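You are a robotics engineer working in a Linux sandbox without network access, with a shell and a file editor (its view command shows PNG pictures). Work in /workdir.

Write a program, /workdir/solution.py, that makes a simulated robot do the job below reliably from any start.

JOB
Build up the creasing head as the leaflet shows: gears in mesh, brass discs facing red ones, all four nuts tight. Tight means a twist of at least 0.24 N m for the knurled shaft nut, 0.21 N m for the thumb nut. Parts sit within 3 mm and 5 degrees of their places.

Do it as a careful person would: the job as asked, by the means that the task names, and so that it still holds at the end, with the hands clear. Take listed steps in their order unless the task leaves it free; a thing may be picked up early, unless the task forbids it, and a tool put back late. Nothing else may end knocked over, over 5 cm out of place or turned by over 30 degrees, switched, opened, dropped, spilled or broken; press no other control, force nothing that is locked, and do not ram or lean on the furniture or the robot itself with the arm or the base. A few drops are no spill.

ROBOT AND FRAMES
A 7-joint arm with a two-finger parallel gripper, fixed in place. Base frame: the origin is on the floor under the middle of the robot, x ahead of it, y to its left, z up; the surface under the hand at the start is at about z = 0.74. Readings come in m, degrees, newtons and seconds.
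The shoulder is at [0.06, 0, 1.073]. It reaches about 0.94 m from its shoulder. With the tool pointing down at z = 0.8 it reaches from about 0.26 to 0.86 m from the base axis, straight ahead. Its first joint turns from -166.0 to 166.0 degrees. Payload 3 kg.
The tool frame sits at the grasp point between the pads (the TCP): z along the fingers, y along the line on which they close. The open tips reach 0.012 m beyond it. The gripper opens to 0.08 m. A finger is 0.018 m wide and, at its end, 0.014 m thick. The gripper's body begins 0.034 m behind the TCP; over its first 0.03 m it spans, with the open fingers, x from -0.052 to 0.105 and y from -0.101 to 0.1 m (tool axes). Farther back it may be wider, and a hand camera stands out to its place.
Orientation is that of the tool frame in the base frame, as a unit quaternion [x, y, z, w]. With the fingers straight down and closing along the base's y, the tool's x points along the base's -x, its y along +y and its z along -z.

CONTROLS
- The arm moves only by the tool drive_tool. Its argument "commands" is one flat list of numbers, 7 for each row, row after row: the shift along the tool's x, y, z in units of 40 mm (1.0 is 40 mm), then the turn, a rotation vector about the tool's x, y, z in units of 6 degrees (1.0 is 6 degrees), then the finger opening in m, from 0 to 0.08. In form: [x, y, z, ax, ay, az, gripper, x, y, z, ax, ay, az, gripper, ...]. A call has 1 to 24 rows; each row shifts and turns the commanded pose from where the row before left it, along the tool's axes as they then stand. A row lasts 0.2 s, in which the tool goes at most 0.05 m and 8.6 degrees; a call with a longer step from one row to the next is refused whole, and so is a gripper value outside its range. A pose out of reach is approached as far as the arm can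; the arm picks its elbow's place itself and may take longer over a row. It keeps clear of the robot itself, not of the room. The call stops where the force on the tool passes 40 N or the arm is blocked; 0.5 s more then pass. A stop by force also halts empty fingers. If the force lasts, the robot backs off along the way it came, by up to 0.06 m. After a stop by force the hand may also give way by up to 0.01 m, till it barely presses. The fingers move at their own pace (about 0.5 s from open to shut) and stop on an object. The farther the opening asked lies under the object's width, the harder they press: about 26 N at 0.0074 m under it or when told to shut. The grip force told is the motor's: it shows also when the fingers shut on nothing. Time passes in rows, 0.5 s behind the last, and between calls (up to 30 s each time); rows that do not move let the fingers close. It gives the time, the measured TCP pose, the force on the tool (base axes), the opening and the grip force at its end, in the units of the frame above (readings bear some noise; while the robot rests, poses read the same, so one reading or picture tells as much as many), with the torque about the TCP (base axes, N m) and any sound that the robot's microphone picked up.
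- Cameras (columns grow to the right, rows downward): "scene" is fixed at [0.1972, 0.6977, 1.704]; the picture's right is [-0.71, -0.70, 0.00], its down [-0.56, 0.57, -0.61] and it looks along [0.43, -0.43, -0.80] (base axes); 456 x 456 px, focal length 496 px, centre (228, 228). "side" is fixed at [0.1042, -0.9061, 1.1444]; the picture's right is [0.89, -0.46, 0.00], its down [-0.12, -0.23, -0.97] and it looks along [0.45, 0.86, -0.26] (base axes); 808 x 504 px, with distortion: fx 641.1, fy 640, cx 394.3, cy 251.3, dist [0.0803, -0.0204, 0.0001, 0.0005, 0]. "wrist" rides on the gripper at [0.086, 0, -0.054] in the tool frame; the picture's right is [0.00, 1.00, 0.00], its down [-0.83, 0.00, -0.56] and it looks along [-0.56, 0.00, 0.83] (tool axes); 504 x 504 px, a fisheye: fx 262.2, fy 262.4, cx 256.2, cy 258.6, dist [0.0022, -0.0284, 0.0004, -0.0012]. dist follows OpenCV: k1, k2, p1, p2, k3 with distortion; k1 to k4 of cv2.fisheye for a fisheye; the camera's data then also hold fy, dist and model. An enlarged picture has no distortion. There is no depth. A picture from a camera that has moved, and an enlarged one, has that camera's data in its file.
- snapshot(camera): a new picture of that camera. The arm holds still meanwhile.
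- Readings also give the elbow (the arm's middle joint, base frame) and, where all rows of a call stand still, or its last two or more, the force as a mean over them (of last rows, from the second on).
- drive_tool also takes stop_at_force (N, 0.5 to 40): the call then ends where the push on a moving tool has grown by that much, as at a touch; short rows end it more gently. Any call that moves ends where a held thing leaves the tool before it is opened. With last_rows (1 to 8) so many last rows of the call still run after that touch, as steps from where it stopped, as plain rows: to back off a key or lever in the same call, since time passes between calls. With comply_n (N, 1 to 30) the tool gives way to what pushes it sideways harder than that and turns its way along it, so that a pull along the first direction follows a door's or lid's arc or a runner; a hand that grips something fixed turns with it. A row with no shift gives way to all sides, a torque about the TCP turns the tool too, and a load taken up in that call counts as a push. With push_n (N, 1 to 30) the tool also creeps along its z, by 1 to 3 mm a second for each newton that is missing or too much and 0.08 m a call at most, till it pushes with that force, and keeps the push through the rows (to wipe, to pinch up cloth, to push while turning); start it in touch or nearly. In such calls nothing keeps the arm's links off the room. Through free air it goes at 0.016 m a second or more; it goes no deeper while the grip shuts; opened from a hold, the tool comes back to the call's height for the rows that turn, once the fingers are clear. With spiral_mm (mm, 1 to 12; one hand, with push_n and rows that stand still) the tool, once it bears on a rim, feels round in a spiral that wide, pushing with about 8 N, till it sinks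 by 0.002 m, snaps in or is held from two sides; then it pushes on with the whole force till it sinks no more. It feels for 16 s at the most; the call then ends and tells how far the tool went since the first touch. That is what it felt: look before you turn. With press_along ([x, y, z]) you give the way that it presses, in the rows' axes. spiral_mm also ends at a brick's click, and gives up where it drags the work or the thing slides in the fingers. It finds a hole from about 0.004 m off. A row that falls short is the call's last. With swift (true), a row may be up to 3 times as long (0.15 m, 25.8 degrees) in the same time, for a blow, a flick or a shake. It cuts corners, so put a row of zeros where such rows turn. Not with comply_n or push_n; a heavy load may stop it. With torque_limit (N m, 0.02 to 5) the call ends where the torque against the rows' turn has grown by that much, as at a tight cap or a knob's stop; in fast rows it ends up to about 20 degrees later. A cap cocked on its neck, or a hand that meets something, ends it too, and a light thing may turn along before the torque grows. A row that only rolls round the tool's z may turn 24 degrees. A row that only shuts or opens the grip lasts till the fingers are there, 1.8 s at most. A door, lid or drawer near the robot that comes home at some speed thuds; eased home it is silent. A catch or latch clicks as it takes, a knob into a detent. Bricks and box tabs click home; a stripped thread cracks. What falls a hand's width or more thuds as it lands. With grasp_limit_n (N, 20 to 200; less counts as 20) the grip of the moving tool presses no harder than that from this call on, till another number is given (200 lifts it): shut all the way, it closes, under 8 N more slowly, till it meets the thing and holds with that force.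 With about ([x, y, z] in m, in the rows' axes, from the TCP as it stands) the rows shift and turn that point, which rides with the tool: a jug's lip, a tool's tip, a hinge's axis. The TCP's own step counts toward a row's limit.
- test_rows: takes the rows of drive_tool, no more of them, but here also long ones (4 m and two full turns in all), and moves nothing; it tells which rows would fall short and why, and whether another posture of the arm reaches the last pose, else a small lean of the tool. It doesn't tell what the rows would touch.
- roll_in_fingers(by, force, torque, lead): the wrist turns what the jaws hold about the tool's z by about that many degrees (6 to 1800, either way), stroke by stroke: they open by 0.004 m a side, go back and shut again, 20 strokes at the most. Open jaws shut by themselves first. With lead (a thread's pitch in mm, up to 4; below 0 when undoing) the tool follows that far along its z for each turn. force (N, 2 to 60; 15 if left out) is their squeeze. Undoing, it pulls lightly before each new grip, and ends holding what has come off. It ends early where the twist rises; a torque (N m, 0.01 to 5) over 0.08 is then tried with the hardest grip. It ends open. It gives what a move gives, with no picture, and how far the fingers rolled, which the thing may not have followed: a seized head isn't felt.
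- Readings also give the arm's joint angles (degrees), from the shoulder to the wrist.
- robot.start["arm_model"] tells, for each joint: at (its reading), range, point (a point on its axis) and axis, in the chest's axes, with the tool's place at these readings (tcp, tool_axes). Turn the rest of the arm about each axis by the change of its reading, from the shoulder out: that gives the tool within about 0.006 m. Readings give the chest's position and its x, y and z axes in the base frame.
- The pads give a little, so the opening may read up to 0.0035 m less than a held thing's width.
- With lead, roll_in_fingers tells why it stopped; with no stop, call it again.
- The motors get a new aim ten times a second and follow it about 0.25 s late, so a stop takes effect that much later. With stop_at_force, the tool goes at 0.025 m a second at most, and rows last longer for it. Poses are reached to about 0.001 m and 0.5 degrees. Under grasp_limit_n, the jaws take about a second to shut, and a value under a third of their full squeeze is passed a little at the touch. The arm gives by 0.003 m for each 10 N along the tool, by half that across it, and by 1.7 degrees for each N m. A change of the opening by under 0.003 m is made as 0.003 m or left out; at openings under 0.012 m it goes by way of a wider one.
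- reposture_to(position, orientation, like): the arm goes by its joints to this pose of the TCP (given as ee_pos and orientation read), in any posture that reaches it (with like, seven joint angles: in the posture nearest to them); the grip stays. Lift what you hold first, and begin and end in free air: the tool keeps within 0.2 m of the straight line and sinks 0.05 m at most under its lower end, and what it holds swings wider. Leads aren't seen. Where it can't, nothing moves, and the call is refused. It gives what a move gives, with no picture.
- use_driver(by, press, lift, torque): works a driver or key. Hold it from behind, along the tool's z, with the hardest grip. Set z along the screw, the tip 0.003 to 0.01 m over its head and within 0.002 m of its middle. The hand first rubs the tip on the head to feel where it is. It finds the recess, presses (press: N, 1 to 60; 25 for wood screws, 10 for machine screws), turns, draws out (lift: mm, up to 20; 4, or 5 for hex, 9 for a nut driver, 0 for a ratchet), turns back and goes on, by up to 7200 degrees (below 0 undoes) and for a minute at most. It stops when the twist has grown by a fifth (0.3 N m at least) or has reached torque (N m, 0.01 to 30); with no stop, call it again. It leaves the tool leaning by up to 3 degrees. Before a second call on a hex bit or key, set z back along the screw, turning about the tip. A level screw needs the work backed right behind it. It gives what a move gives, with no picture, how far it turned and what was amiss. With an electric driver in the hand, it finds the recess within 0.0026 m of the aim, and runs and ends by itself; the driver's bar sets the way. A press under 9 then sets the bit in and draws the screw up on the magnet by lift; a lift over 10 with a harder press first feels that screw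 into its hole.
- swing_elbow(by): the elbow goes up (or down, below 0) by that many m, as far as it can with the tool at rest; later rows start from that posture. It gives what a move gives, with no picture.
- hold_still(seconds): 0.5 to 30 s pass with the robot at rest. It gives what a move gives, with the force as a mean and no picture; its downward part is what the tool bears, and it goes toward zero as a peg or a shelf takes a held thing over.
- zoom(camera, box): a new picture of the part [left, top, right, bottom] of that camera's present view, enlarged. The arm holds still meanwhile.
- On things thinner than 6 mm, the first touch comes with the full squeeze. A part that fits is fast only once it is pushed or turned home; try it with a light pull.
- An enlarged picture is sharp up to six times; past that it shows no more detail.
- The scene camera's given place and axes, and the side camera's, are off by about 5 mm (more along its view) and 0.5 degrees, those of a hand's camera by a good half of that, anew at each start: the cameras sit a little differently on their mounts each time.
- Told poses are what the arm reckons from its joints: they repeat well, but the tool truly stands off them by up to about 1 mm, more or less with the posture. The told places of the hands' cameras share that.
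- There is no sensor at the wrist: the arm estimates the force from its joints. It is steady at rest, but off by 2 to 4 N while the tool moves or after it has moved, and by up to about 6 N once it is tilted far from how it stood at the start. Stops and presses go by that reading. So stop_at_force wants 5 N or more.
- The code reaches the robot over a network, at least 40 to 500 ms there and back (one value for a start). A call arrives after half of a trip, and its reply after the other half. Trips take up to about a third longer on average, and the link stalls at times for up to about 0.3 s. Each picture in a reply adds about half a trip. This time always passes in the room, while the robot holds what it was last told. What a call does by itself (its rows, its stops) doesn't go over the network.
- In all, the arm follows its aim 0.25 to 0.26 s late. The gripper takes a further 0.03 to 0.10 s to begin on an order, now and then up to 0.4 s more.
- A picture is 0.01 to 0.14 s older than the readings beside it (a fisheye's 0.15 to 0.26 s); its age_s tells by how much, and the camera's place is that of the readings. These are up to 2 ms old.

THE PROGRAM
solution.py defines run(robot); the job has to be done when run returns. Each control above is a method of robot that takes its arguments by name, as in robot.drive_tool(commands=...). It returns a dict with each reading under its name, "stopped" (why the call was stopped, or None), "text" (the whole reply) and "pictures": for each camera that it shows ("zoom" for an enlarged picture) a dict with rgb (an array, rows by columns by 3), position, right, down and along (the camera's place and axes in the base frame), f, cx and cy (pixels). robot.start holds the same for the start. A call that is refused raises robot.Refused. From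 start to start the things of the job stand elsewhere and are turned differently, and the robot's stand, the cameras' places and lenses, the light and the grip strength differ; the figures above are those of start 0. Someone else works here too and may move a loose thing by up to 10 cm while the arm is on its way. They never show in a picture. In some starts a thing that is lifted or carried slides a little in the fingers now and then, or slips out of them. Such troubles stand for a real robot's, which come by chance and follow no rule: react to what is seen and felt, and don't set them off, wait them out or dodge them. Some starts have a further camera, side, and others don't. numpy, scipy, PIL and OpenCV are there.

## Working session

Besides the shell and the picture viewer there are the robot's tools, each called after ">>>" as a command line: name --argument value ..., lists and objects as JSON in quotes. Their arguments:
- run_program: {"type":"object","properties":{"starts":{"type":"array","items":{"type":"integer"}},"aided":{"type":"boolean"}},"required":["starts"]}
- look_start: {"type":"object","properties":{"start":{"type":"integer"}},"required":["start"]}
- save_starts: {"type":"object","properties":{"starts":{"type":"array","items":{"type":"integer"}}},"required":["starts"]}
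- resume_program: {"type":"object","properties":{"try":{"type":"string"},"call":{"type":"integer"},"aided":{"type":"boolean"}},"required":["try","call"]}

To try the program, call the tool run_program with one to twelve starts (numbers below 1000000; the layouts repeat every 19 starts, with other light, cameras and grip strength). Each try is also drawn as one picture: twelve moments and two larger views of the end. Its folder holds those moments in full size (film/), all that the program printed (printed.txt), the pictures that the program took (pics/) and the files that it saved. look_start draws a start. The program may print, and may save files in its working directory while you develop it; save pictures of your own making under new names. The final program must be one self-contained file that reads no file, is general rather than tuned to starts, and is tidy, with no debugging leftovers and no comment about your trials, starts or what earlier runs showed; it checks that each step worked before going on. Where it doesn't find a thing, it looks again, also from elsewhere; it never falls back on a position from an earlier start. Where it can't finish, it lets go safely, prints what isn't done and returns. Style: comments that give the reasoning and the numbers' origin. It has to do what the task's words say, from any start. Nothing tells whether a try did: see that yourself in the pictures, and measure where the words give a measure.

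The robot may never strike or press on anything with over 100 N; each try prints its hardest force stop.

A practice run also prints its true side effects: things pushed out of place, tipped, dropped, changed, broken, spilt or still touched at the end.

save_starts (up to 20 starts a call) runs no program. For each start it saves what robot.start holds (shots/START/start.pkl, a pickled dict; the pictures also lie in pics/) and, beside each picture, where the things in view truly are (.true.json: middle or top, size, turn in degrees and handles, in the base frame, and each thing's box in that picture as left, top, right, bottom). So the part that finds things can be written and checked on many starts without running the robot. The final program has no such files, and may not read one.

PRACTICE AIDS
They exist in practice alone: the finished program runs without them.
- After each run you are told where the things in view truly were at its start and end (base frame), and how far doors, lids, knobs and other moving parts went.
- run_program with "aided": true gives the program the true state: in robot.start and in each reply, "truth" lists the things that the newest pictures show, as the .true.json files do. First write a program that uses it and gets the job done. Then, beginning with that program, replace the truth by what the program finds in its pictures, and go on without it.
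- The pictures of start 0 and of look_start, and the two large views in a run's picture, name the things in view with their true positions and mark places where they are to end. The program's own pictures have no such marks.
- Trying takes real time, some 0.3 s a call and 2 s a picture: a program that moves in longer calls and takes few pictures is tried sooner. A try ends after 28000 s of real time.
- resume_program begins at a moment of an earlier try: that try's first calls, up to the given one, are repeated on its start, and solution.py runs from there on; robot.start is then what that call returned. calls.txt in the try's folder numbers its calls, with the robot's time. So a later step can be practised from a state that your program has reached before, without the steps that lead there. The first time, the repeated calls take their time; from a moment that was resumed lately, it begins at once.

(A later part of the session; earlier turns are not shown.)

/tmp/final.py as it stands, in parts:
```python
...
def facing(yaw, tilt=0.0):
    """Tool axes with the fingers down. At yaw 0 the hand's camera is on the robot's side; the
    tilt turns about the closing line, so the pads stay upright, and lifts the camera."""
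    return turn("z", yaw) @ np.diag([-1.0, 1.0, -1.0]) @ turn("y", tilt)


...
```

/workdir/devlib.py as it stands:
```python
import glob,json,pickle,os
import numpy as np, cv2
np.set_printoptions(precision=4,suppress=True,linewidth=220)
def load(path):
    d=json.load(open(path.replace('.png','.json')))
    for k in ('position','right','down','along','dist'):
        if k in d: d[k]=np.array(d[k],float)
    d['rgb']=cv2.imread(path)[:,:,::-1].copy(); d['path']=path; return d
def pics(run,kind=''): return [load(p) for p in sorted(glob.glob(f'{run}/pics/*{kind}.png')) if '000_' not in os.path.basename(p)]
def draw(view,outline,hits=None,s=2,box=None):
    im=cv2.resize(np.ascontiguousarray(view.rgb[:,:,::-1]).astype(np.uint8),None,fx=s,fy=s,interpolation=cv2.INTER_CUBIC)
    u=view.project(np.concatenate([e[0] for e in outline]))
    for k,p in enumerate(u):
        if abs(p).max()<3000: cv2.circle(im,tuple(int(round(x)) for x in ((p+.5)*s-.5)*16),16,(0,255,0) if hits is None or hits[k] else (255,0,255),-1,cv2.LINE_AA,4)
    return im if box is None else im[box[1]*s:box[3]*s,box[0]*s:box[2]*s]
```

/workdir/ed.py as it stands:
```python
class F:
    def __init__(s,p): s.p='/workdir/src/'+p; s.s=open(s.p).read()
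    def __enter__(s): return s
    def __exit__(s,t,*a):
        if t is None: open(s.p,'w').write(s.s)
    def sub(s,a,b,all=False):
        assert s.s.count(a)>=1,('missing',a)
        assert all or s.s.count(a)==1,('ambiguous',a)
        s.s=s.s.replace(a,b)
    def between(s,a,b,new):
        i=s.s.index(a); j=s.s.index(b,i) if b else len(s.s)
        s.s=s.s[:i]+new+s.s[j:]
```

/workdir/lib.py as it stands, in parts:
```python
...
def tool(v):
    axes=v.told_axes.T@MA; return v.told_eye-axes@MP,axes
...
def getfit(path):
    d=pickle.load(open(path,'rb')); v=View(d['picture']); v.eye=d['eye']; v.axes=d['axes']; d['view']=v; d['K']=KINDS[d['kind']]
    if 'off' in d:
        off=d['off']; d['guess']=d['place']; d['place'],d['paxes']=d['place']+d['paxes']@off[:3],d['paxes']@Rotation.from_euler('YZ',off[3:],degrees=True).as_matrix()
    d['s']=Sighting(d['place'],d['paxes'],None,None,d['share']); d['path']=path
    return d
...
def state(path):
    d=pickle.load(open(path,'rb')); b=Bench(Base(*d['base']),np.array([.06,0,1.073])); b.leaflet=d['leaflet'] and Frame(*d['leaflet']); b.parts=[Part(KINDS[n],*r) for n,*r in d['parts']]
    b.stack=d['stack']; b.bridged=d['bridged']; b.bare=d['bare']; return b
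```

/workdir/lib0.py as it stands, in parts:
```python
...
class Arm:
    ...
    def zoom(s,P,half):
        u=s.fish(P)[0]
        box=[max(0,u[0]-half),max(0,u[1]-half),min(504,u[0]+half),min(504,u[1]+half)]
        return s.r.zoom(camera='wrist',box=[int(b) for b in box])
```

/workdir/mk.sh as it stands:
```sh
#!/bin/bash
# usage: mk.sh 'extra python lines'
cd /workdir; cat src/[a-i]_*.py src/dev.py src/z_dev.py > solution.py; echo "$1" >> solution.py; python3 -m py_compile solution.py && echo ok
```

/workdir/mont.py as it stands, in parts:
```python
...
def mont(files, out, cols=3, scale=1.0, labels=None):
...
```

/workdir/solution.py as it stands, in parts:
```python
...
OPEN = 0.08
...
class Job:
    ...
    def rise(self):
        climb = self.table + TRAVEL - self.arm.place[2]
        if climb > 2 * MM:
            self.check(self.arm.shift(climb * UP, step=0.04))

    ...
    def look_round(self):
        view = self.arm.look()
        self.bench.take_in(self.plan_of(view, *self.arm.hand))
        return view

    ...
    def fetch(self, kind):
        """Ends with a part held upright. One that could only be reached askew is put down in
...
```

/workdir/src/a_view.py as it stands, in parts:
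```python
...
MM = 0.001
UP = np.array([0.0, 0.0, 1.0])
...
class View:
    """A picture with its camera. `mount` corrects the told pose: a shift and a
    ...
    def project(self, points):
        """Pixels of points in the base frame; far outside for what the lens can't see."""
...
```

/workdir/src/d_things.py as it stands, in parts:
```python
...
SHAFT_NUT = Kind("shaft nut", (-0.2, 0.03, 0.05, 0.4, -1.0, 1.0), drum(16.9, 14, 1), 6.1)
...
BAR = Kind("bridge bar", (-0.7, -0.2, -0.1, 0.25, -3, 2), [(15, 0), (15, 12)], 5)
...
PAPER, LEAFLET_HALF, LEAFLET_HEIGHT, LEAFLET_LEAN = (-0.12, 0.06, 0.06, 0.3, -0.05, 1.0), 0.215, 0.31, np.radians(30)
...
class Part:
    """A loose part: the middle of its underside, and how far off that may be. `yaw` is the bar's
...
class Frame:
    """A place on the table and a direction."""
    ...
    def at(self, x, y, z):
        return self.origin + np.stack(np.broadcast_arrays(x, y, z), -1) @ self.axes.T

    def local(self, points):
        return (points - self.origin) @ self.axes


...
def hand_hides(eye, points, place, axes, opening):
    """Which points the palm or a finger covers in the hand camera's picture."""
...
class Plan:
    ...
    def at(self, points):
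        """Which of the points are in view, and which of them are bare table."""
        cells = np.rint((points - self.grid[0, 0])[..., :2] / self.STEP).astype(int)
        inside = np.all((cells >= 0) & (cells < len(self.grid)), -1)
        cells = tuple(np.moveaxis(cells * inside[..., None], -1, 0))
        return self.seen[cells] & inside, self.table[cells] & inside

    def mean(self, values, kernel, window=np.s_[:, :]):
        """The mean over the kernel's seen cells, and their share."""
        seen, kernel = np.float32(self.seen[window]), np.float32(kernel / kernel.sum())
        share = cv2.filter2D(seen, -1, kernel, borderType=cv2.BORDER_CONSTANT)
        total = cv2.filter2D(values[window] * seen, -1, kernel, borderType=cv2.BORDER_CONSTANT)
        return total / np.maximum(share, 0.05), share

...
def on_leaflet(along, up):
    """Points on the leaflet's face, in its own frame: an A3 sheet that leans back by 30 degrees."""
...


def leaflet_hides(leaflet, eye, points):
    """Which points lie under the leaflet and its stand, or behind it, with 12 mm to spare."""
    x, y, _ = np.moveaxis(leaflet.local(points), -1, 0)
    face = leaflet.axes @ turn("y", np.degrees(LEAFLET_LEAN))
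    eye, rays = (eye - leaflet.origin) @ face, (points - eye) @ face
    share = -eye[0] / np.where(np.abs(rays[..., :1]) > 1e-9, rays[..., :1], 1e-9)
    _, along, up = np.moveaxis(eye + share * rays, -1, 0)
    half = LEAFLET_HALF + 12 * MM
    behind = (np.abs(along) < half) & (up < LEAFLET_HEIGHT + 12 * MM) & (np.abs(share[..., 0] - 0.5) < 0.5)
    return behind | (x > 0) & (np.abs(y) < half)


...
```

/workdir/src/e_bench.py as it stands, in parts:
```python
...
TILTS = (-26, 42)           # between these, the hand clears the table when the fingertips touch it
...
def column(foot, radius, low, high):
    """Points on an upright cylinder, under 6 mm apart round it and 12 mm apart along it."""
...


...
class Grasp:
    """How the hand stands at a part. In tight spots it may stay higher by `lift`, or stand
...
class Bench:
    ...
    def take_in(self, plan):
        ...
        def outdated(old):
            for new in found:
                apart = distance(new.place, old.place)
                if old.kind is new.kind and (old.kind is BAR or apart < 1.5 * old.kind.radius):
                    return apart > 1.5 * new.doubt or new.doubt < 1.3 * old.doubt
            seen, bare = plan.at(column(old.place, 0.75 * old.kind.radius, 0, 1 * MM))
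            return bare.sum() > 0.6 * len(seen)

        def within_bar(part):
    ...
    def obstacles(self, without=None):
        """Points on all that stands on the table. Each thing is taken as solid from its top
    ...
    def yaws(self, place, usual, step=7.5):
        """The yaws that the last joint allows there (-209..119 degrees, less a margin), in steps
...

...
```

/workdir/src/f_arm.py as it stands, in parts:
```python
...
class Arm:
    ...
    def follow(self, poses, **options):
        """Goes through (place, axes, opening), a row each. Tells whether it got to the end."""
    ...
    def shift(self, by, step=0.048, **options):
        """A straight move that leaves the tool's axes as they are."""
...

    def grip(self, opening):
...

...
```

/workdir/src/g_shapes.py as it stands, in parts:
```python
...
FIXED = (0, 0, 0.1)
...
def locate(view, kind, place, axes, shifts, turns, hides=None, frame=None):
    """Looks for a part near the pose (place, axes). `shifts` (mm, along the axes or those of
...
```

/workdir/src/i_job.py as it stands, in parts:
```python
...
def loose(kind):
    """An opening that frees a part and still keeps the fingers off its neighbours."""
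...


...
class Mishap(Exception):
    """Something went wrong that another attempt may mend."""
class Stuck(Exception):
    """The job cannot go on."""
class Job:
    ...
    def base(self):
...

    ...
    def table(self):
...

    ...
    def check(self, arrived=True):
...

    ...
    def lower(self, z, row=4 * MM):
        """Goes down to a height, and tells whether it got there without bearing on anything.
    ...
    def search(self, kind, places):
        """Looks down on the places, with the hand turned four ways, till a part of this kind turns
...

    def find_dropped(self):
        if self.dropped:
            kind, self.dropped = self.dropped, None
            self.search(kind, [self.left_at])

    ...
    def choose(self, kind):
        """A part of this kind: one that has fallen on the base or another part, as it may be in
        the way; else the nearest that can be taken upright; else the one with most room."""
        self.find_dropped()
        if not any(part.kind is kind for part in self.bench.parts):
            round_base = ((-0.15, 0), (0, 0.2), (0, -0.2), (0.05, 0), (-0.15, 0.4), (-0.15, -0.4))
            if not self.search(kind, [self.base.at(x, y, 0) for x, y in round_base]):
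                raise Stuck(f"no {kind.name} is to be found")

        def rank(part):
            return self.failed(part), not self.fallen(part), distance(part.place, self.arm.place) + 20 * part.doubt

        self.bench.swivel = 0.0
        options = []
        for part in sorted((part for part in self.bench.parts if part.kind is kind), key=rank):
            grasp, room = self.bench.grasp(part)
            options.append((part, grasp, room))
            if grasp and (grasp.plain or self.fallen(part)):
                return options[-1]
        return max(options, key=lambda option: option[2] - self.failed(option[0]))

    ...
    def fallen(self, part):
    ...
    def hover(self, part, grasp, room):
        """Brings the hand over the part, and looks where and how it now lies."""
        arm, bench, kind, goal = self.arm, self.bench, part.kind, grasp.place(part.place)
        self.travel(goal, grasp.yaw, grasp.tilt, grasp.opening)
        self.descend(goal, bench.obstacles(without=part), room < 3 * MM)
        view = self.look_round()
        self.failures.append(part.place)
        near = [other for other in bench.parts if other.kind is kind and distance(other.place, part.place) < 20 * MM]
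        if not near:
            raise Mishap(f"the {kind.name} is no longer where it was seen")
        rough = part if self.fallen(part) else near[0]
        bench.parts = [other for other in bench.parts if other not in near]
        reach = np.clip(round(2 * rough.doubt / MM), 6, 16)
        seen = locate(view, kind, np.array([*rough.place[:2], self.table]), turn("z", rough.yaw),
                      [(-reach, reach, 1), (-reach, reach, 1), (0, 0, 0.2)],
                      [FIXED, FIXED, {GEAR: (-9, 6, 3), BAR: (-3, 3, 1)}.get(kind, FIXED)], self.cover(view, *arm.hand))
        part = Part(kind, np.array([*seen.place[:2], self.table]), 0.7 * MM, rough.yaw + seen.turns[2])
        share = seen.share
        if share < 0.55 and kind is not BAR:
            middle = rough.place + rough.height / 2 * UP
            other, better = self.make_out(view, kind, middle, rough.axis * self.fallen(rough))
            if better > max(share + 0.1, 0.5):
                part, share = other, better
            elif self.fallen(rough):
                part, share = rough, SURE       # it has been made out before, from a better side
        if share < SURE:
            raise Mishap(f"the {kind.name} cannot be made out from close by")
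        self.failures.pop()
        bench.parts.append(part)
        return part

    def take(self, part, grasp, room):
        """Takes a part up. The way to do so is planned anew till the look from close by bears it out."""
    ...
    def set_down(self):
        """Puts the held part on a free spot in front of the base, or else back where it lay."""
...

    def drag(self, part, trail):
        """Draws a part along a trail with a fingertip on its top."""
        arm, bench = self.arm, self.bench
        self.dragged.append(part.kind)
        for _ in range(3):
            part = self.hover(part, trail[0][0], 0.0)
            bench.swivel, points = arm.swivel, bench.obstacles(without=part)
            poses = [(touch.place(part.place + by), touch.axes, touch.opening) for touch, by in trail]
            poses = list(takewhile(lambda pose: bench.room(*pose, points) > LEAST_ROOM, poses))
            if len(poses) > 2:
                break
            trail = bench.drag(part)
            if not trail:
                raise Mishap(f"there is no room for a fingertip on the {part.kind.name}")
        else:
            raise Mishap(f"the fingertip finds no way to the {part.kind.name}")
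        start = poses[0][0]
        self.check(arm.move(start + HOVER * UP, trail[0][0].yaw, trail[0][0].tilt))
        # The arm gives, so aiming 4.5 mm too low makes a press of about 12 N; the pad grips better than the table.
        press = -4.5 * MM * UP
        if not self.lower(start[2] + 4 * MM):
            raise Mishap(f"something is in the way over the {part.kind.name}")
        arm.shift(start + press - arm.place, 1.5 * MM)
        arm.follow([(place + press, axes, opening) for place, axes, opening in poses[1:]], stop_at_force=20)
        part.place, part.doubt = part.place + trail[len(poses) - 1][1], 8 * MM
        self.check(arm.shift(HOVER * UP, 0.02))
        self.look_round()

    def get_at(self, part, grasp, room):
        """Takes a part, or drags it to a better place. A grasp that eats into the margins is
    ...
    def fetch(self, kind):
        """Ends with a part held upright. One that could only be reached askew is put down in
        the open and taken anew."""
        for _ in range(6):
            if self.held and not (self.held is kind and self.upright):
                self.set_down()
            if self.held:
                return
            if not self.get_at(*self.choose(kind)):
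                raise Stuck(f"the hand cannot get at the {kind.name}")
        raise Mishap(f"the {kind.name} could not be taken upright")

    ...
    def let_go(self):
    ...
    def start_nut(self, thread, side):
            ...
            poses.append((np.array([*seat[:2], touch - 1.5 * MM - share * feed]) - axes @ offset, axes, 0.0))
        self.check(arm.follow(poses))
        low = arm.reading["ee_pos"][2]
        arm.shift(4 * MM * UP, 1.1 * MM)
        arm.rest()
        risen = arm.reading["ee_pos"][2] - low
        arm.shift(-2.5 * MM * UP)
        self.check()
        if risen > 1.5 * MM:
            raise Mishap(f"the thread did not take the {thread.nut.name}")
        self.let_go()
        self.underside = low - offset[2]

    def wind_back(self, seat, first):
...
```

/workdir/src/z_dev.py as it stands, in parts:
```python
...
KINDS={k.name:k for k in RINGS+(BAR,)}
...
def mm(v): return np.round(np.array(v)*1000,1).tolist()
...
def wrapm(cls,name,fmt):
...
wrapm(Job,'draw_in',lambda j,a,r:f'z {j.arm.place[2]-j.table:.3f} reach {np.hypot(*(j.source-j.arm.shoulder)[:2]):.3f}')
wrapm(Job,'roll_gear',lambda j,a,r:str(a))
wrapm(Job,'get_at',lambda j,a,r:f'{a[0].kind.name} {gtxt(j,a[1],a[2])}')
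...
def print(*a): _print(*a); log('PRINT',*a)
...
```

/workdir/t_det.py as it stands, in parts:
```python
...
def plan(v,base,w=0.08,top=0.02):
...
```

```bash
cd /workdir; python3 - <<'E'
from lib import *
import pickle,re
PP=pickle.load(open('parts.pkl','rb'))
for n in sorted(glob.glob('runs/03[258]_*/state1.pkl'),key=lambda n:int(re.search(r'start(\d+)',n)[1])%19):
    k=int(re.search(r'start(\d+)',n)[1])%19
    d=pickle.load(open(n,'rb')); b=Frame(*d['base']); L=Frame(*d['leaflet']); T=Frame(*PP[k][1])
    c=T.local(L.at(0,np.array([-.215,.215]),0))*1000
    print(k,n.split('/')[1], (b.local(T.origin)*1000).round().tolist()[:2], round(T.yaw-b.yaw,1), 'corner x err',c[:,0].round().tolist(),'y err',round(c[:,1].mean()))
E
cat t_leaf2.py | head -40
```

```text
0 032_start95 [178.0, 351.0] 0.0 corner x err [-2.0, -1.0] y err 0
0 038_start114 [176.0, 351.0] 0.1 corner x err [0.0, 1.0] y err 3
1 032_start96 [186.0, 240.0] 1.0 corner x err [-1.0, -1.0] y err 0
1 038_start115 [185.0, 239.0] 1.0 corner x err [0.0, 0.0] y err 1
2 035_start97 [200.0, 233.0] -1.9 corner x err [-0.0, 1.0] y err -2
3 035_start98 [174.0, 234.0] 6.9 corner x err [0.0, -1.0] y err 6
3 038_start117 [173.0, 236.0] 6.9 corner x err [4.0, -4.0] y err 1
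4 038_start118 [164.0, 328.0] 1.1 corner x err [-1.0, 0.0] y err 2
4 035_start99 [164.0, 327.0] 1.0 corner x err [0.0, 0.0] y err 3
5 038_start119 [136.0, 353.0] 15.0 corner x err [-2.0, -2.0] y err 2
6 035_start120 [182.0, 246.0] -4.0 corner x err [0.0, 0.0] y err 0
6 032_start101 [182.0, 246.0] -4.0 corner x err [0.0, 0.0] y err 0
7 038_start121 [191.0, 283.0] 5.0 corner x err [-0.0, -0.0] y err -1
7 035_start102 [191.0, 282.0] 5.0 corner x err [-7.0, 1.0] y err 1
8 038_start122 [182.0, 359.0] -7.9 corner x err [-4.0, -3.0] y err -2
8 035_start103 [182.0, 358.0] -8.1 corner x err [-0.0, -0.0] y err -1
9 038_start123 [200.0, 268.0] 1.1 corner x err [2.0, 3.0] y err -1
9 032_start104 [201.0, 267.0] 1.0 corner x err [2.0, 2.0] y err 0
10 035_start105 [188.0, 342.0] 3.0 corner x err [0.0, 0.0] y err 3
11 035_start106 [185.0, 258.0] 2.0 corner x err [-0.0, 0.0] y err 0
12 035_start107 [204.0, 247.0] 1.0 corner x err [-2.0, 6.0] y err 5
12 038_start126 [206.0, 246.0] 1.0 corner x err [-0.0, -0.0] y err 0
13 032_start108 [192.0, 251.0] 3.0 corner x err [3.0, -5.0] y err -2
14 038_start128 [195.0, 247.0] 3.1 corner x err [1.0, 2.0] y err -1
14 035_start109 [197.0, 247.0] 3.0 corner x err [-0.0, 0.0] y err -1
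15 035_start110 [208.0, 233.0] 2.1 corner x err [1.0, 2.0] y err -2
16 032_start111 [166.0, 220.0] 1.1 corner x err [4.0, -3.0] y err -4
17 038_start131 [209.0, 283.0] 0.9 corner x err [-4.0, 3.0] y err 5
18 038_start132 [195.0, 331.0] 4.8 corner x err [-7.0, -0.0] y err 6
18 035_start113 [194.0, 333.0] 5.0 corner x err [-6.0, 1.0] y err 3
from devlib import *; from mont import mont
for f in ('a_view','b_edges','c_body','d_things'): exec(open(f'src/{f}.py').read())
import sys
cal=pickle.load(open('cal.pkl','rb')); PP=pickle.load(open('parts.pkl','rb'))
ims=[]
for n in map(int,sys.argv[1:]):
    q=cal[n]; L=Base(*PP[n][1]); P=pics(f'surv/{n}','wrist')
    s=np.linspace(0,1,30); H=.31; W=.215
    pts=np.concatenate([L.at(H*.5*s,W+0*s,H*.866*s),L.at(H*.5*s,-W+0*s,H*.866*s),L.at(0,W*(2*s-1),0),L.at(H*.5,W*(2*s-1),H*.866)])
    for k in (0,1,2):
        v=View(P[k],q[:6]); ims.append(draw(v,[(pts,)],None,1))
mont(ims,'v/a.png',3,1.0)
```

```bash
cd /workdir; python3 - <<'E'
from lib import *
b=state('runs/038_start128/state18.pkl'); L=b.leaflet
ims=[]
for f in ('0517_zfallen','0525_zfallen','0528_hover','0540_hover'):
    d=getfit(f'runs/038_start128/fits/{f}.pkl'); v=d['view']
    s=np.linspace(0,1,120)
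    pts=np.concatenate([L.at(*on_leaflet(np.linspace(-1,1,150)*LEAFLET_HALF,0).T),L.at(*on_leaflet(-LEAFLET_HALF,s*.31).T)])
    im=np.clip(v.rgb[:,:,::-1],0,255).astype(np.uint8).copy()
    for p in v.project(pts): cv2.circle(im,(int(p[0]),int(p[1])),1,(0,0,255),-1)
    p=v.project(d['place']); cv2.drawMarker(im,(int(p[0]),int(p[1])),(255,0,0))
    print(f,im.shape,(L.local(d['place'])*1000).round(), (L.local(d.get('middle',d['place']))*1000).round())
    ims.append(cv2.resize(im,(504,504)))
mont(ims,'v/a.png',2)
E
python3 tr.py 038_start128 540 546
```

```text
0517_zfallen (504, 504, 3) [-15. -62.  11.] [ -1. -66.   6.]
0525_zfallen (504, 504, 3) [  -4. -198.   20.] [  -0. -200.    6.]
0528_hover (504, 504, 3) [  -4. -197.   -1.] [  -4. -197.   -1.]
0540_hover (504, 504, 3) [  -8. -208.   -1.] [  -8. -208.   -1.]
541 d 1 [0.1, 1.2, 0.0] 0 | [868.4, 179.1, 815.2] 38.9 [0.1, 0.1, -0.2] -0.01 0.0797 
542 d 12 [15.4, 0.0, 42.3] 0 | [867.9, 179.0, 769.8] 38.9 [1.3, -0.2, 0.8] 0.22 0.0797 
543 d 1 [0.0, 0.0, 0.0] 0 | [867.7, 179.0, 769.5] 38.9 [1.0, -0.6, 0.3] 0.13 0.0 
544 d 1 [0.0, 0.0, 0.0] 0 | [867.8, 179.2, 769.6] 38.9 [0.9, -0.5, 0.4] 0.13 0.0794 
545 d 6 [-71.7, 0.0, -197.1] 0 | [868.0, 178.6, 978.8] 38.9 [0.6, -1.2, -1.5] 0.11 0.0794 
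546 d 1 [0.0, 0.0, 0.0] 0 | [868.3, 178.9, 979.2] 38.9 [0.2, -1.3, -0.9] 0.09 0.0794 
```

View /workdir/v/a.png

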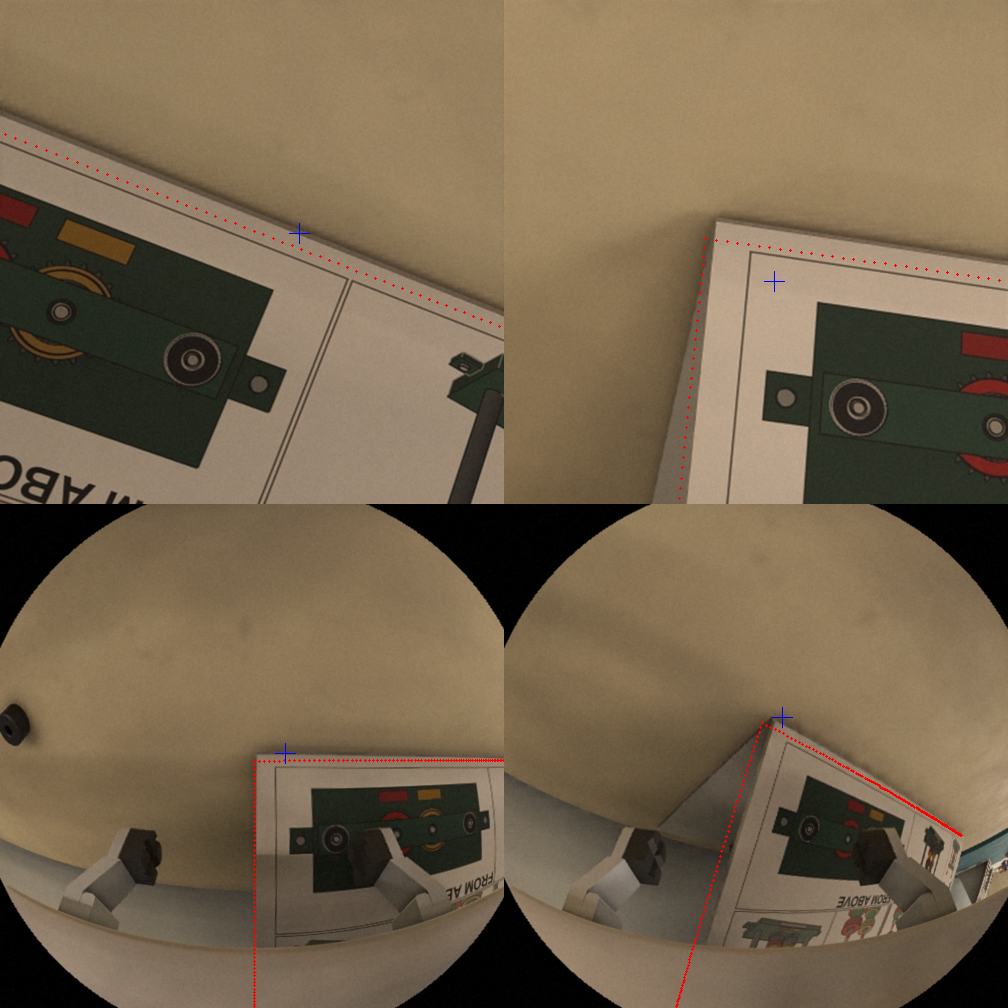

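```bash
cd /workdir; rm -rf src_bak2; cp -r src src_bak2; python3 - <<'E'
from ed import F
with F('d_things.py') as f:
    f.sub('''    """Which points lie under the leaflet and its stand, or behind it, with 12 mm to spare."""''',
          '''    """Which points lie under the leaflet and its stand, or behind it, with 12 mm to spare.
    That holds for its foot too, where a strip of white paper could pass for a steel nut."""''')
    f.sub("return behind | (x > 0) & (np.abs(y) < half)","return behind | (x > -12 * MM) & (np.abs(y) < half)")
with F('e_bench.py') as f:
    f.sub('''            seen, bare = plan.at(column(old.place, 0.75 * old.kind.radius, 0, 1 * MM))
            return bare.sum() > 0.6 * len(seen)
''','''            # A ring on its rim covers little ground, and a steel one mirrors the table.
            seen, bare = plan.at(column(old.place, 0.75 * old.kind.radius, 0, 1 * MM))
            return not old.lean and bare.sum() > 0.6 * len(seen)
''')
with F('i_job.py') as f:
    f.sub('''    def find_dropped(self):
''','''    def search_round_base(self, kind):
        places = ((-0.15, 0), (0, 0.2), (0, -0.2), (0.05, 0), (-0.15, 0.4), (-0.15, -0.4))
        return self.search(kind, [self.base.at(x, y, 0) for x, y in places])

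    def find_dropped(self):
''')
    f.sub('''        if not any(part.kind is kind for part in self.bench.parts):
            round_base = ((-0.15, 0), (0, 0.2), (0, -0.2), (0.05, 0), (-0.15, 0.4), (-0.15, -0.4))
            if not self.search(kind, [self.base.at(x, y, 0) for x, y in round_base]):
                raise Stuck(f"no {kind.name} is to be found")
''','''        if not (any(part.kind is kind for part in self.bench.parts) or self.search_round_base(kind)):
            raise Stuck(f"no {kind.name} is to be found")
''')
    f.sub('''            if not self.get_at(*self.choose(kind)):
                raise Stuck(f"the hand cannot get at the {kind.name}")
''','''            if not (self.get_at(*self.choose(kind)) or self.search_round_base(kind)):
                raise Stuck(f"the hand cannot get at the {kind.name}")
''')
    f.sub('''    def drag(self, part, trail):
''','''    def turn_over(self):
        """Lays the held nut on its other face. Over the table the hand cannot tilt by half a
        turn, so it stands the nut on its rim, tilts back round it, and tips it on from there."""
        arm, bench, kind = self.arm, self.bench, self.held
        self.set_down()
        part, opening = bench.parts[-1], loose(kind)
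        # The first stroke ends 11 degrees past the point from which the nut would fall back.
        back = TILTS[0] - 2
        forth = back + np.degrees(np.arctan2(kind.radius, kind.height / 2)) + 11
        bench.swivel, points = 0.0, bench.obstacles(without=part)

        def room(yaw):
            ways = [Grasp(yaw, tilt, opening, lift=10 * MM) for tilt in np.linspace(back, forth, 5)]
            return min(*(bench.room(way.place(part.place), way.axes, opening, points) for way in ways), 3 * MM)

        grasp = Grasp(max(bench.yaws(part.place, self.base.yaw + 90, 15), key=room), back, opening)
        if room(grasp.yaw) > 0:
            self.take(part, grasp, 1 * MM)
        if not (self.held and self.grasp == grasp):
            raise Mishap(f"there is no room to turn the {kind.name} over")
        spot, corner = self.source, np.hypot(kind.radius, kind.height / 2)
        middle = (spot + kind.height / 2 * UP - arm.place) @ arm.axes

        def swing(tilt, height):
            """Tilts the hand about the nut's middle, with that at a height over the table."""
            turns = [facing(grasp.yaw, between) for between in np.linspace(arm.tilt, tilt, 14)]
            self.check(arm.follow([(spot + height * UP - axes @ middle, axes, arm.opening) for axes in turns]))

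        for tilt in (forth, -back):
            if not self.held:
                swing(back, kind.radius)
                arm.grip(0.0)
                self.held = kind
            self.check(arm.shift(8 * MM * UP, 4 * MM))
            swing(tilt, corner + 4 * MM)
            self.lower(arm.place[2] - (5 if tilt == forth else 7) * MM, 1 * MM)
            self.let_go()
        bench.parts.append(Part(kind, spot, 8 * MM))

    def drag(self, part, trail):
''')
    f.sub('''        if risen > 1.5 * MM:
            raise Mishap(f"the thread did not take the {thread.nut.name}")
''','''        if risen > 1.5 * MM:
            # A nut takes the thread one way up only. Its faces look alike, and a fall can swap them.
            self.turn_over()
            raise Mishap(f"the thread did not take the {thread.nut.name}, so it has been turned over")
''')
with F('z_dev.py') as f:
    f.sub("wrapm(Job,'roll_gear'","wrapm(Job,'turn_over',lambda j,a,r:f'at {mm(j.base.local(j.source)[:2])} yaw {j.grasp.yaw-j.base.yaw:.0f}')\nwrapm(Job,'roll_gear'")
E
python3 - <<'E'
from lib import *
import pickle,re
PP=pickle.load(open('parts.pkl','rb'))
for k in range(19):
    T=Frame(*PP[k][1]); out=[]
    for p in PP[k][0]:
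        name,place=p[0],np.array(p[1]); l=T.local(place)
        if abs(l[1])<0.24: out.append((round((-l[0]-KINDS[name].radius)*1000),name))
    print(k,sorted(out)[:2])
E
python3 -c "
import pickle
for r,s in (('038_start117',16),('038_start119',16),('038_start128',18),('038_start126',21)): print(r,pickle.load(open(f'/workdir/runs/{r}/state{s}.pkl','rb'))['call'])"
./mk.sh 'RESUME="/workdir/runs/038_start117/state16.pkl"; LAST=18'
```

```text
0 [(-179, 'shaft nut'), (-28, 'shaft nut')]
1 [(-25, 'shaft nut'), (76, 'medium green spacer')]
2 [(66, 'long yellow spacer'), (74, 'brass disc')]
3 [(77, 'shaft nut'), (104, 'brass disc')]
4 [(-27, 'shaft nut'), (-24, 'shaft nut')]
5 [(-31, 'shaft nut'), (96, 'long yellow spacer')]
6 [(-29, 'shaft nut'), (35, 'thumb nut')]
7 [(-31, 'shaft nut'), (82, 'long yellow spacer')]
8 [(-30, 'shaft nut'), (22, 'long yellow spacer')]
9 [(71, 'drive gear'), (110, 'medium green spacer')]
10 [(-177, 'shaft nut'), (-25, 'shaft nut')]
11 [(-24, 'shaft nut'), (37, 'brass disc')]
12 [(70, 'drive gear'), (78, 'drive gear')]
13 [(44, 'medium green spacer'), (102, 'thumb nut')]
14 [(63, 'long yellow spacer'), (81, 'brass disc')]
15 [(79, 'medium green spacer'), (102, 'shaft nut')]
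16 [(-27, 'shaft nut'), (67, 'brass disc')]
17 [(83, 'shaft nut'), (111, 'long yellow spacer')]
18 [(-172, 'shaft nut'), (54, 'brass disc')]
038_start117 315
038_start119 315
038_start128 472
038_start126 691
ok
```

>>> resume_program --try "038_start117" --call 315

```text
start 117: the program ran to its end; ended at 780 s after 177 calls; force stops 0; side effects: none; picture: runs/039_start117/film.png
truly, at the start (base frame, m): drive gear middle [0.538, 0.327, 0.746], turned -125.0 degrees; short blue spacer middle [0.867, -0.227, 0.746], turned 5.0 degrees; brass creasing disc middle [0.711, 0.327, 0.747], turned -129.0 degrees; long yellow spacer middle [0.594, -0.087, 0.754], turned 65.0 degrees; brass creasing disc middle [0.552, 0.226, 0.747], turned -8.0 degrees; medium green spacer middle [0.623, -0.303, 0.75], turned -132.0 degrees; brass creasing disc middle [0.502, 0.547, 0.747], turned 66.0 degrees; drive gear middle [0.544, 0.463, 0.746], turned 26.0 degrees; short blue spacer middle [0.551, 0.136, 0.746], turned 34.0 degrees; red grooved disc middle [0.56, 0.057, 0.747], turned -174.0 degrees; long yellow spacer middle [0.746, 0.072, 0.754], turned -163.0 degrees; red grooved disc middle [0.839, 0.078, 0.747], turned -73.0 degrees; medium green spacer middle [0.646, 0.596, 0.75], turned -78.0 degrees; red grooved disc middle [0.416, -0.116, 0.747], turned -6.0 degrees; bridge bar middle [0.451, 0.037, 0.746], turned 79.0 degrees; knurled shaft nut middle [0.657, -0.17, 0.747], turned 110.0 degrees
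truly, at the end (base frame, m): drive gear middle [0.66, 0.125, 0.766], turned -126.0 degrees; short blue spacer middle [0.66, 0.175, 0.778], turned -4.0 degrees; brass creasing disc middle [0.66, 0.175, 0.867], turned -129.0 degrees; long yellow spacer middle [0.66, 0.125, 0.812], turned 43.0 degrees; brass creasing disc middle [0.66, 0.175, 0.791], turned -46.0 degrees; medium green spacer middle [0.66, 0.125, 0.85], turned -138.0 degrees; brass creasing disc middle [0.66, 0.175, 0.833], turned 60.0 degrees; drive gear middle [0.66, 0.175, 0.766], turned 26.0 degrees; short blue spacer middle [0.66, 0.125, 0.778], turned 77.0 degrees; red grooved disc middle [0.66, 0.125, 0.791], turned -131.0 degrees; long yellow spacer middle [0.66, 0.175, 0.812], turned -157.0 degrees; red grooved disc middle [0.66, 0.125, 0.833], turned -76.0 degrees; medium green spacer middle [0.66, 0.175, 0.85], turned -78.0 degrees; red grooved disc middle [0.66, 0.125, 0.867], turned -15.0 degrees; bridge bar middle [0.451, 0.037, 0.746], turned 79.0 degrees; knurled shaft nut middle [0.66, 0.125, 0.881], turned 92.0 degrees
Trying again: the shaft nut slipped out of the fingers.
done 18 sim 780s real 329s
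```

```bash
cd /workdir; ls runs | tail -3; grep -n "def turn_over" -A42 src/i_job.py; sed -n '1,40p' runs/039_start117/log.txt | cut -c1-140; ./mk.sh 'RESUME="/workdir/runs/038_start126/state16.pkl"; LAST=18
def HOOK(job):
    job.fetch(SHAFT_NUT); job.turn_over(); job.rise(); job.arm.grip(OPEN); job.look_round()'; python3 -c "
import pickle
print(pickle.load(open('/workdir/runs/038_start126/state16.pkl','rb'))['call'])"
```

```text
038_start131
038_start132
039_start117
419:    def turn_over(self):
420-        """Lays the held nut on its other face. Over the table the hand cannot tilt by half a
421-        turn, so it stands the nut on its rim, tilts back round it, and tips it on from there."""
422-        arm, bench, kind = self.arm, self.bench, self.held
423-        self.set_down()
424-        part, opening = bench.parts[-1], loose(kind)
425-        # The first stroke ends 11 degrees past the point from which the nut would fall back.
426-        back = TILTS[0] - 2
427-        forth = back + np.degrees(np.arctan2(kind.radius, kind.height / 2)) + 11
428-        bench.swivel, points = 0.0, bench.obstacles(without=part)
429-
430-        def room(yaw):
431-            ways = [Grasp(yaw, tilt, opening, lift=10 * MM) for tilt in np.linspace(back, forth, 5)]
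432-            return min(*(bench.room(way.place(part.place), way.axes, opening, points) for way in ways), 3 * MM)
433-
434-        grasp = Grasp(max(bench.yaws(part.place, self.base.yaw + 90, 15), key=room), back, opening)
435-        if room(grasp.yaw) > 0:
436-            self.take(part, grasp, 1 * MM)
437-        if not (self.held and self.grasp == grasp):
438-            raise Mishap(f"there is no room to turn the {kind.name} over")
439-        spot, corner = self.source, np.hypot(kind.radius, kind.height / 2)
440-        middle = (spot + kind.height / 2 * UP - arm.place) @ arm.axes
441-
442-        def swing(tilt, height):
443-            """Tilts the hand about the nut's middle, with that at a height over the table."""
444-            turns = [facing(grasp.yaw, between) for between in np.linspace(arm.tilt, tilt, 14)]
445-            self.check(arm.follow([(spot + height * UP - axes @ middle, axes, arm.opening) for axes in turns]))
446-
447-        for tilt in (forth, -back):
448-            if not self.held:
449-                swing(back, kind.radius)
450-                arm.grip(0.0)
451-                self.held = kind
452-            self.check(arm.shift(8 * MM * UP, 4 * MM))
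453-            swing(tilt, corner + 4 * MM)
454-            self.lower(arm.place[2] - (5 if tilt == forth else 7) * MM, 1 * MM)
455-            self.let_go()
456-        bench.parts.append(Part(kind, spot, 8 * MM))
457-
458-    def drag(self, part, trail):
459-        """Draws a part along a trail with a fingertip on its top."""
460-        arm, bench = self.arm, self.bench
461-        self.dragged.append(part.kind)
[315 549s] == 16 start the shaft nut by the red label
[315 549s] choose shaft nut at [-0.8, -319.6] doubt 1.4 yaw 90 tilt 0 op 50 lift 0 aside 0 swing 0 room 5.0
[318 555s]    hover shaft nut share 0.66 [-0.2, -4.3, 0.0] [-0.0, 0.0]
[321 561s] draw_in z 0.015 reach 0.621
[321 561s] take width 0.0331 grip 31.8 z 0.7534 F [-0.6, 0.6, 1.0] swivel -16
[321 561s] get_at shaft nut yaw 90 tilt 0 op 50 lift 0 aside 0 swing 0 room 5.0
[322 563s] PRINT Trying again: the shaft nut slipped out of the fingers.
[325 566s] lift_elbow -12.6 -> 0.1 moved [-0.1, 0.0, 10.5]
[327 570s] search shaft nut 1 True
[327 570s] choose shaft nut at [99.2, -386.1] doubt 2.7 yaw 90 tilt 0 op 50 lift 0 aside 0 swing 0 room 5.0
[330 576s]    hover shaft nut share 0.63 [1.0, -4.1, 0.1] [0.0, 0.0]
[333 583s] draw_in z 0.015 reach 0.736
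[333 583s] take width 0.0328 grip 32.1 z 0.7533 F [-3.2, 0.8, 1.3] swivel 3
[333 583s] get_at shaft nut yaw 90 tilt 0 op 50 lift 0 aside 0 swing 0 room 5.0
[336 587s]    inspect shaft nut share 0.72 [0.2, 0.3, 0.5] [-0.2, -0.0]
[346 604s] let_go z 0.8975 yaw 40.0
[346 604s] start_nut underside 0.1444
[346 604s] == 17 tighten the shaft nut by the red label
[451 744s] run_down z 0.8884 yaw 58 underside 0.1342
[488 775s] tighten 0.45 yaw 41
[491 778s]    behold shaft nut share 0.68 [0.3, 0.0, 0.0] [0.0, 0.0]
ok
343
```

```bash
cd /workdir; cat > hook_flip.txt <<'E'
def flip_hook(kind):
    def hook(job):
        lg=job.let_go
        def snap():
            lg(); time.sleep(0.5); job.arm.robot.zoom(camera="wrist",box=[170,250,340,420])
        job.let_go=snap
        job.fetch(kind); job.turn_over(); del job.let_go; job.rise(); job.arm.grip(OPEN); job.look_round()
    return hook
E
./mk.sh "$(cat hook_flip.txt)
RESUME='/workdir/runs/038_start126/state16.pkl'; LAST=17; HOOK=flip_hook(SHAFT_NUT)"; tail -4 solution.py
```

```text
ok
        job.let_go=snap
        job.fetch(kind); job.turn_over(); del job.let_go; job.rise(); job.arm.grip(OPEN); job.look_round()
    return hook
RESUME='/workdir/runs/038_start126/state16.pkl'; LAST=17; HOOK=flip_hook(SHAFT_NUT)
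```

>>> resume_program --try "038_start126" --call 343

```text
start 126: the program ran to its end; ended at 664 s after 16 calls; force stops 0; side effects: none; picture: runs/040_start126/film.png
truly, at the start (base frame, m): drive gear middle [0.76, 0.364, 0.746], turned -88.0 degrees; short blue spacer middle [0.568, -0.082, 0.746], turned -54.0 degrees; brass creasing disc middle [0.387, 0.539, 0.747], turned 119.0 degrees; long yellow spacer middle [0.891, 0.014, 0.754], turned 132.0 degrees; brass creasing disc middle [0.507, 0.489, 0.747], turned -107.0 degrees; medium green spacer middle [0.684, -0.01, 0.75], turned -76.0 degrees; brass creasing disc middle [0.568, 0.243, 0.747], turned -111.0 degrees; drive gear middle [0.77, 0.237, 0.746], turned 67.0 degrees; short blue spacer middle [0.776, -0.003, 0.746], turned -168.0 degrees; red grooved disc middle [0.366, -0.142, 0.747], turned -62.0 degrees; long yellow spacer middle [0.781, 0.136, 0.754], turned 47.0 degrees; red grooved disc middle [0.685, -0.131, 0.747], turned -141.0 degrees; medium green spacer middle [0.509, 0.354, 0.75], turned -73.0 degrees; red grooved disc middle [0.816, -0.189, 0.747], turned 2.0 degrees; bridge bar middle [0.495, 0.073, 0.746], turned 43.0 degrees; knurled shaft nut middle [0.595, -0.32, 0.747], turned -139.0 degrees
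truly, at the end (base frame, m): drive gear middle [0.66, 0.124, 0.766], turned -82.0 degrees; short blue spacer middle [0.66, 0.125, 0.778], turned -61.0 degrees; brass creasing disc middle [0.66, 0.175, 0.867], turned 119.0 degrees; long yellow spacer middle [0.66, 0.175, 0.812], turned 59.0 degrees; brass creasing disc middle [0.66, 0.174, 0.833], turned -112.0 degrees; medium green spacer middle [0.66, 0.175, 0.85], turned -76.0 degrees; brass creasing disc middle [0.66, 0.175, 0.791], turned -180.0 degrees; drive gear middle [0.66, 0.175, 0.766], turned 36.0 degrees; short blue spacer middle [0.66, 0.175, 0.778], turned -175.0 degrees; red grooved disc middle [0.66, 0.125, 0.867], turned -62.0 degrees; long yellow spacer middle [0.66, 0.125, 0.812], turned 46.0 degrees; red grooved disc middle [0.66, 0.125, 0.791], turned -149.0 degrees; medium green spacer middle [0.66, 0.125, 0.85], turned -68.0 degrees; red grooved disc middle [0.66, 0.125, 0.833], turned 4.0 degrees; bridge bar middle [0.495, 0.073, 0.746], turned 43.0 degrees; knurled shaft nut middle [0.595, -0.32, 0.747], turned -139.0 degrees
rm.grip(OPEN); job.look_round()
                     ~~~~~~~~~~~~~^^
  File "solution.py", line 2080, in g
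    r=f(self,*a,**k); log(name,fmt(self,a,r)); return r
  File "solution.py", line 1670, in turn_over
    self.take(part, grasp, 1 * MM)
    ~~~~~~~~~^^^^^^^^^^^^^^^^^^^^^
  File "solution.py", line 2080, in g
    r=f(self,*a,**k); log(name,fmt(self,a,r)); return r
  File "solution.py", line 1600, in take
    planned, part = part, self.hover(part, grasp, room)
                          ~~~~~~~~~~^^^^^^^^^^^^^^^^^^^
  File "solution.py", line 1574, in hover
    raise Mishap(f"the {kind.name} is no longer where it was seen")
<run_path>.Mishap: the shaft nut is no longer where it was seen
```

```bash
cd /workdir; cat runs/040_start126/log.txt | head -14 | cut -c1-140; python3 tr.py 040_start126 343 362; ls runs/040_start126/pics; python3 - <<'E'
from lib import *
fs=sorted(glob.glob('runs/040_start126/pics/*wrist.png'))
mont([cv2.imread(f) for f in fs[-2:]],'v/a.png',2)
E
```

```text
[343 628s] choose shaft nut at [-248.3, 229.3] doubt 2.2 yaw 90 tilt 0 op 50 lift 0 aside 0 swing 0 room 5.0
[346 633s]    hover shaft nut share 0.61 [0.2, -3.3, -0.0] [0.0, -0.0]
[349 640s] draw_in z 0.015 reach 0.518
[349 640s] take width 0.0334 grip 30.0 z 0.7528 F [0.3, -0.2, 0.3] swivel 10
[349 640s] get_at shaft nut yaw 90 tilt 0 op 50 lift 0 aside 0 swing 0 room 5.0
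[355 651s] set_down [-295.0, 185.0] z 0.7525
[359 663s] Traceback (most recent call last):
  File "solution.py", line 2113, in run
    if HOOK: HOOK(job)
             ~~~~^^^^^
  File "solution.py", line 2166, in hook
    job.fetch(kind); job.turn_over(); del job.let_go; job.rise(); job.arm.grip(OPEN); job.look_round()
                     ~~~~~~~~~~~~~^^
  File "solution.py", line 2080, in g
344 d 12 [-14.2, 248.6, -0.2] -90 | [410.4, 378.7, 978.8] 90.3 [-0.4, -0.8, -1.1] 0.01 0.0502 
345 d 6 [0.0, 0.0, 180.2] 0 | [410.8, 379.2, 798.8] 90.2 [1.1, 0.1, -0.2] -0.01 0.0502 
347 d 1 [-1.1, -0.3, 0.2] 0 | [410.8, 380.6, 798.8] 90.2 [0.8, -0.6, -0.6] -0.1 0.0502 
348 d 12 [0.0, 0.0, 45.0] 0 | [411.0, 380.0, 753.6] 90.2 [0.1, -0.5, -0.1] 0.06 0.0502 
349 d 1 [0.0, 0.0, 0.0] 0 | [410.7, 380.1, 752.8] 90.1 [0.3, -0.2, 0.3] 0.04 0.0334 
350 d 6 [0.0, 0.0, -225.2] 0 | [411.0, 379.8, 977.6] 90.1 [0.9, -2.0, -1.6] 0.1 0.0334 
351 d 2 [45.4, 46.5, 0.0] 0 | [364.5, 334.3, 978.3] 90.2 [2.2, 0.5, -1.4] -0.12 0.0334 
352 d 6 [0.0, 0.0, 180.2] 0 | [364.4, 335.2, 797.9] 90.2 [3.1, 0.2, 0.1] -0.07 0.0334 
353 d 9 [0.0, 0.0, 33.0] 0 | [364.6, 334.6, 764.9] 90.2 [1.4, 0.1, -0.5] 0.14 0.0334 
354 d 9 [0.0, 0.0, 13.0] 0 | [364.7, 334.5, 752.5] 90.1 [0.8, -0.5, -0.1] 0.06 0.0334 
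355 d 1 [0.0, 0.0, 0.0] 0 | [364.6, 334.5, 752.5] 90.1 [0.8, -0.5, 0.6] 0.06 0.0433 
356 d 6 [0.0, 0.0, -226.2] 0 | [364.5, 334.4, 978.3] 90.2 [0.8, -0.3, -3.6] 0.03 0.0433 
357 d 6 [2.6, -0.8, -0.5] -29 | [366.1, 332.6, 978.8] 120.2 [1.1, 1.1, -0.3] -0.05 0.0433 
358 d 9 [83.3, 0.0, 156.8] 0 | [365.9, 331.7, 800.8] 120.2 [0.2, -0.5, 2.5] 0.04 0.0433 
391_zoom.json
391_zoom.png
394_wrist.json
394_wrist.png
408_wrist.json
408_wrist.png
```

View /workdir/v/a.png

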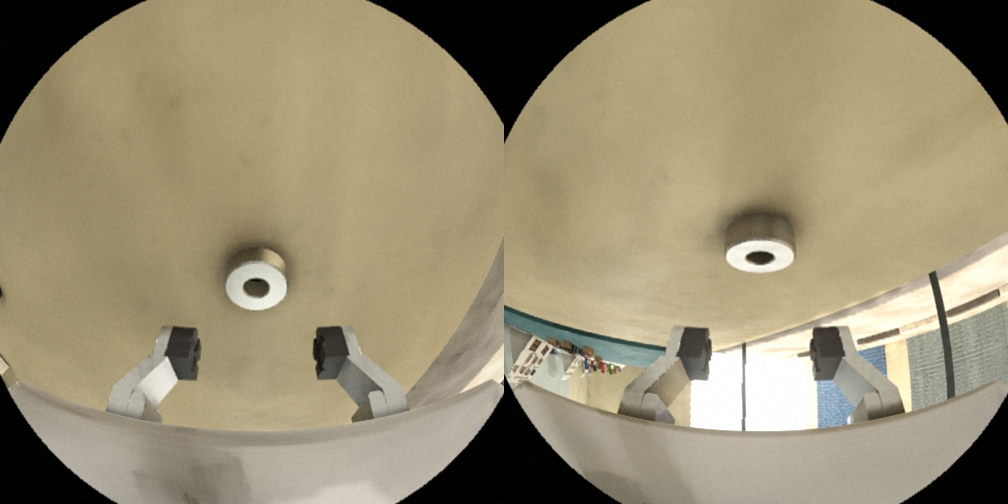

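```bash
cd /workdir; grep -n "SURE =" src/*.py; python3 - <<'E'
from lib import *
d=getfit(glob.glob('runs/040_start126/fits/*hover.pkl')[0]); st=pickle.load(open('runs/038_start126/state16.pkl','rb')); b=state('runs/038_start126/state16.pkl')
v=View(pics('runs/040_start126/pics','wrist')[-1] if False else [p for p in pics('runs/040_start126/pics','wrist')][-1],st['mount'])
pl,ax=tool(v)
for dx in (0,0.06,-0.05):
    spot=b.base.at(-0.295+dx,0.185,0)
    s=locate(v,SHAFT_NUT,spot,np.eye(3),[(-16,16,1),(-16,16,1),(0,0,.2)],[FIXED]*3,lambda p:hand_hides(v.eye,p,pl,ax,0.0433))
    print(s.share,s.shift*1000)
E
grep -h -B1 "no longer where" runs/03[258]_*/log.txt | grep -c .; grep -h "hover" runs/03[258]_*/log.txt | awk '{for(i=1;i<=NF;i++) if($i=="share") print $(i+1)}' | sort -n | head -30 | tr '\n' ' '
```

```text
src/g_shapes.py:61:SURE = 0.4      # fits to a part that is there find over half of its outline, others under a quarter
47
0.24 0.26 0.28 0.32 0.33 0.35 0.38 0.42 0.44 0.53 0.57 0.59 0.60 0.61 0.62 0.62 0.62 0.63 0.63 0.63 0.63 0.63 0.63 0.64 0.64 0.64 0.64 0.64 0.64 0.64 Traceback (most recent call last):
  File "<stdin>", line 3, in <module>
IndexError: list index out of range
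```

```bash
cd /workdir; grep -n "def pics" -A8 devlib.py; cat > t_y.py <<'E'
from lib import *
import json
st=pickle.load(open('runs/038_start126/state16.pkl','rb')); b=state('runs/038_start126/state16.pkl')
j=json.load(open('runs/040_start126/pics/408_wrist.json')); j['rgb']=cv2.imread('runs/040_start126/pics/408_wrist.png')[:,:,::-1]
lens=st['start']['pictures']['wrist']; print(j.keys())
v=View({**lens,**j},st['mount'])
pl,ax=tool(v)
for dx in (0,0.06,-0.05):
    spot=b.base.at(-0.295+dx,0.185,0)
    s=locate(v,SHAFT_NUT,spot,np.eye(3),[(-16,16,1),(-16,16,1),(0,0,.2)],[FIXED]*3,lambda p:hand_hides(v.eye,p,pl,ax,0.0433))
    print(s.share,s.shift*1000)
E
python3 t_y.py
```

```text
9:def pics(run,kind=''): return [load(p) for p in sorted(glob.glob(f'{run}/pics/*{kind}.png')) if '000_' not in os.path.basename(p)]
10-def draw(view,outline,hits=None,s=2,box=None):
11-    im=cv2.resize(np.ascontiguousarray(view.rgb[:,:,::-1]).astype(np.uint8),None,fx=s,fy=s,interpolation=cv2.INTER_CUBIC)
12-    u=view.project(np.concatenate([e[0] for e in outline]))
13-    for k,p in enumerate(u):
14-        if abs(p).max()<3000: cv2.circle(im,tuple(int(round(x)) for x in ((p+.5)*s-.5)*16),16,(0,255,0) if hits is None or hits[k] else (255,0,255),-1,cv2.LINE_AA,4)
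15-    return im if box is None else im[box[1]*s:box[3]*s,box[0]*s:box[2]*s]
dict_keys(['position', 'right', 'down', 'along', 'f', 'cx', 'cy', 'fy', 'dist', 'model', 'age_s', 'rgb'])
0.6163522012578616 [-0.4074  0.5932  0.0202]
0.12658227848101267 [-8.8892 13.8413 -0.0037]
0.15337423312883436 [ 4.0451 -4.4074 -0.0268]
```

```bash
cd /workdir; python3 - <<'E'
from ed import F
with F('i_job.py') as f:
    f.sub('''        if not near:
            raise Mishap(f"the {kind.name} is no longer where it was seen")
        rough = part if self.fallen(part) else near[0]
''','''        rough = near[0] if near and not self.fallen(part) else part
''')
    f.sub('''        share = seen.share
        if share < 0.55 and kind is not BAR:
''','''        share = seen.share
        # Seen from the side, steel mirrors the table; so a part is only gone if its outline is too.
        if share < 0.55 and not near:
            raise Mishap(f"the {kind.name} is no longer where it was seen")
        if share < 0.55 and kind is not BAR:
''')
E
./mk.sh "$(cat hook_flip.txt)
RESUME='/workdir/runs/038_start126/state16.pkl'; LAST=17; HOOK=flip_hook(SHAFT_NUT)"
```

```text
ok
```

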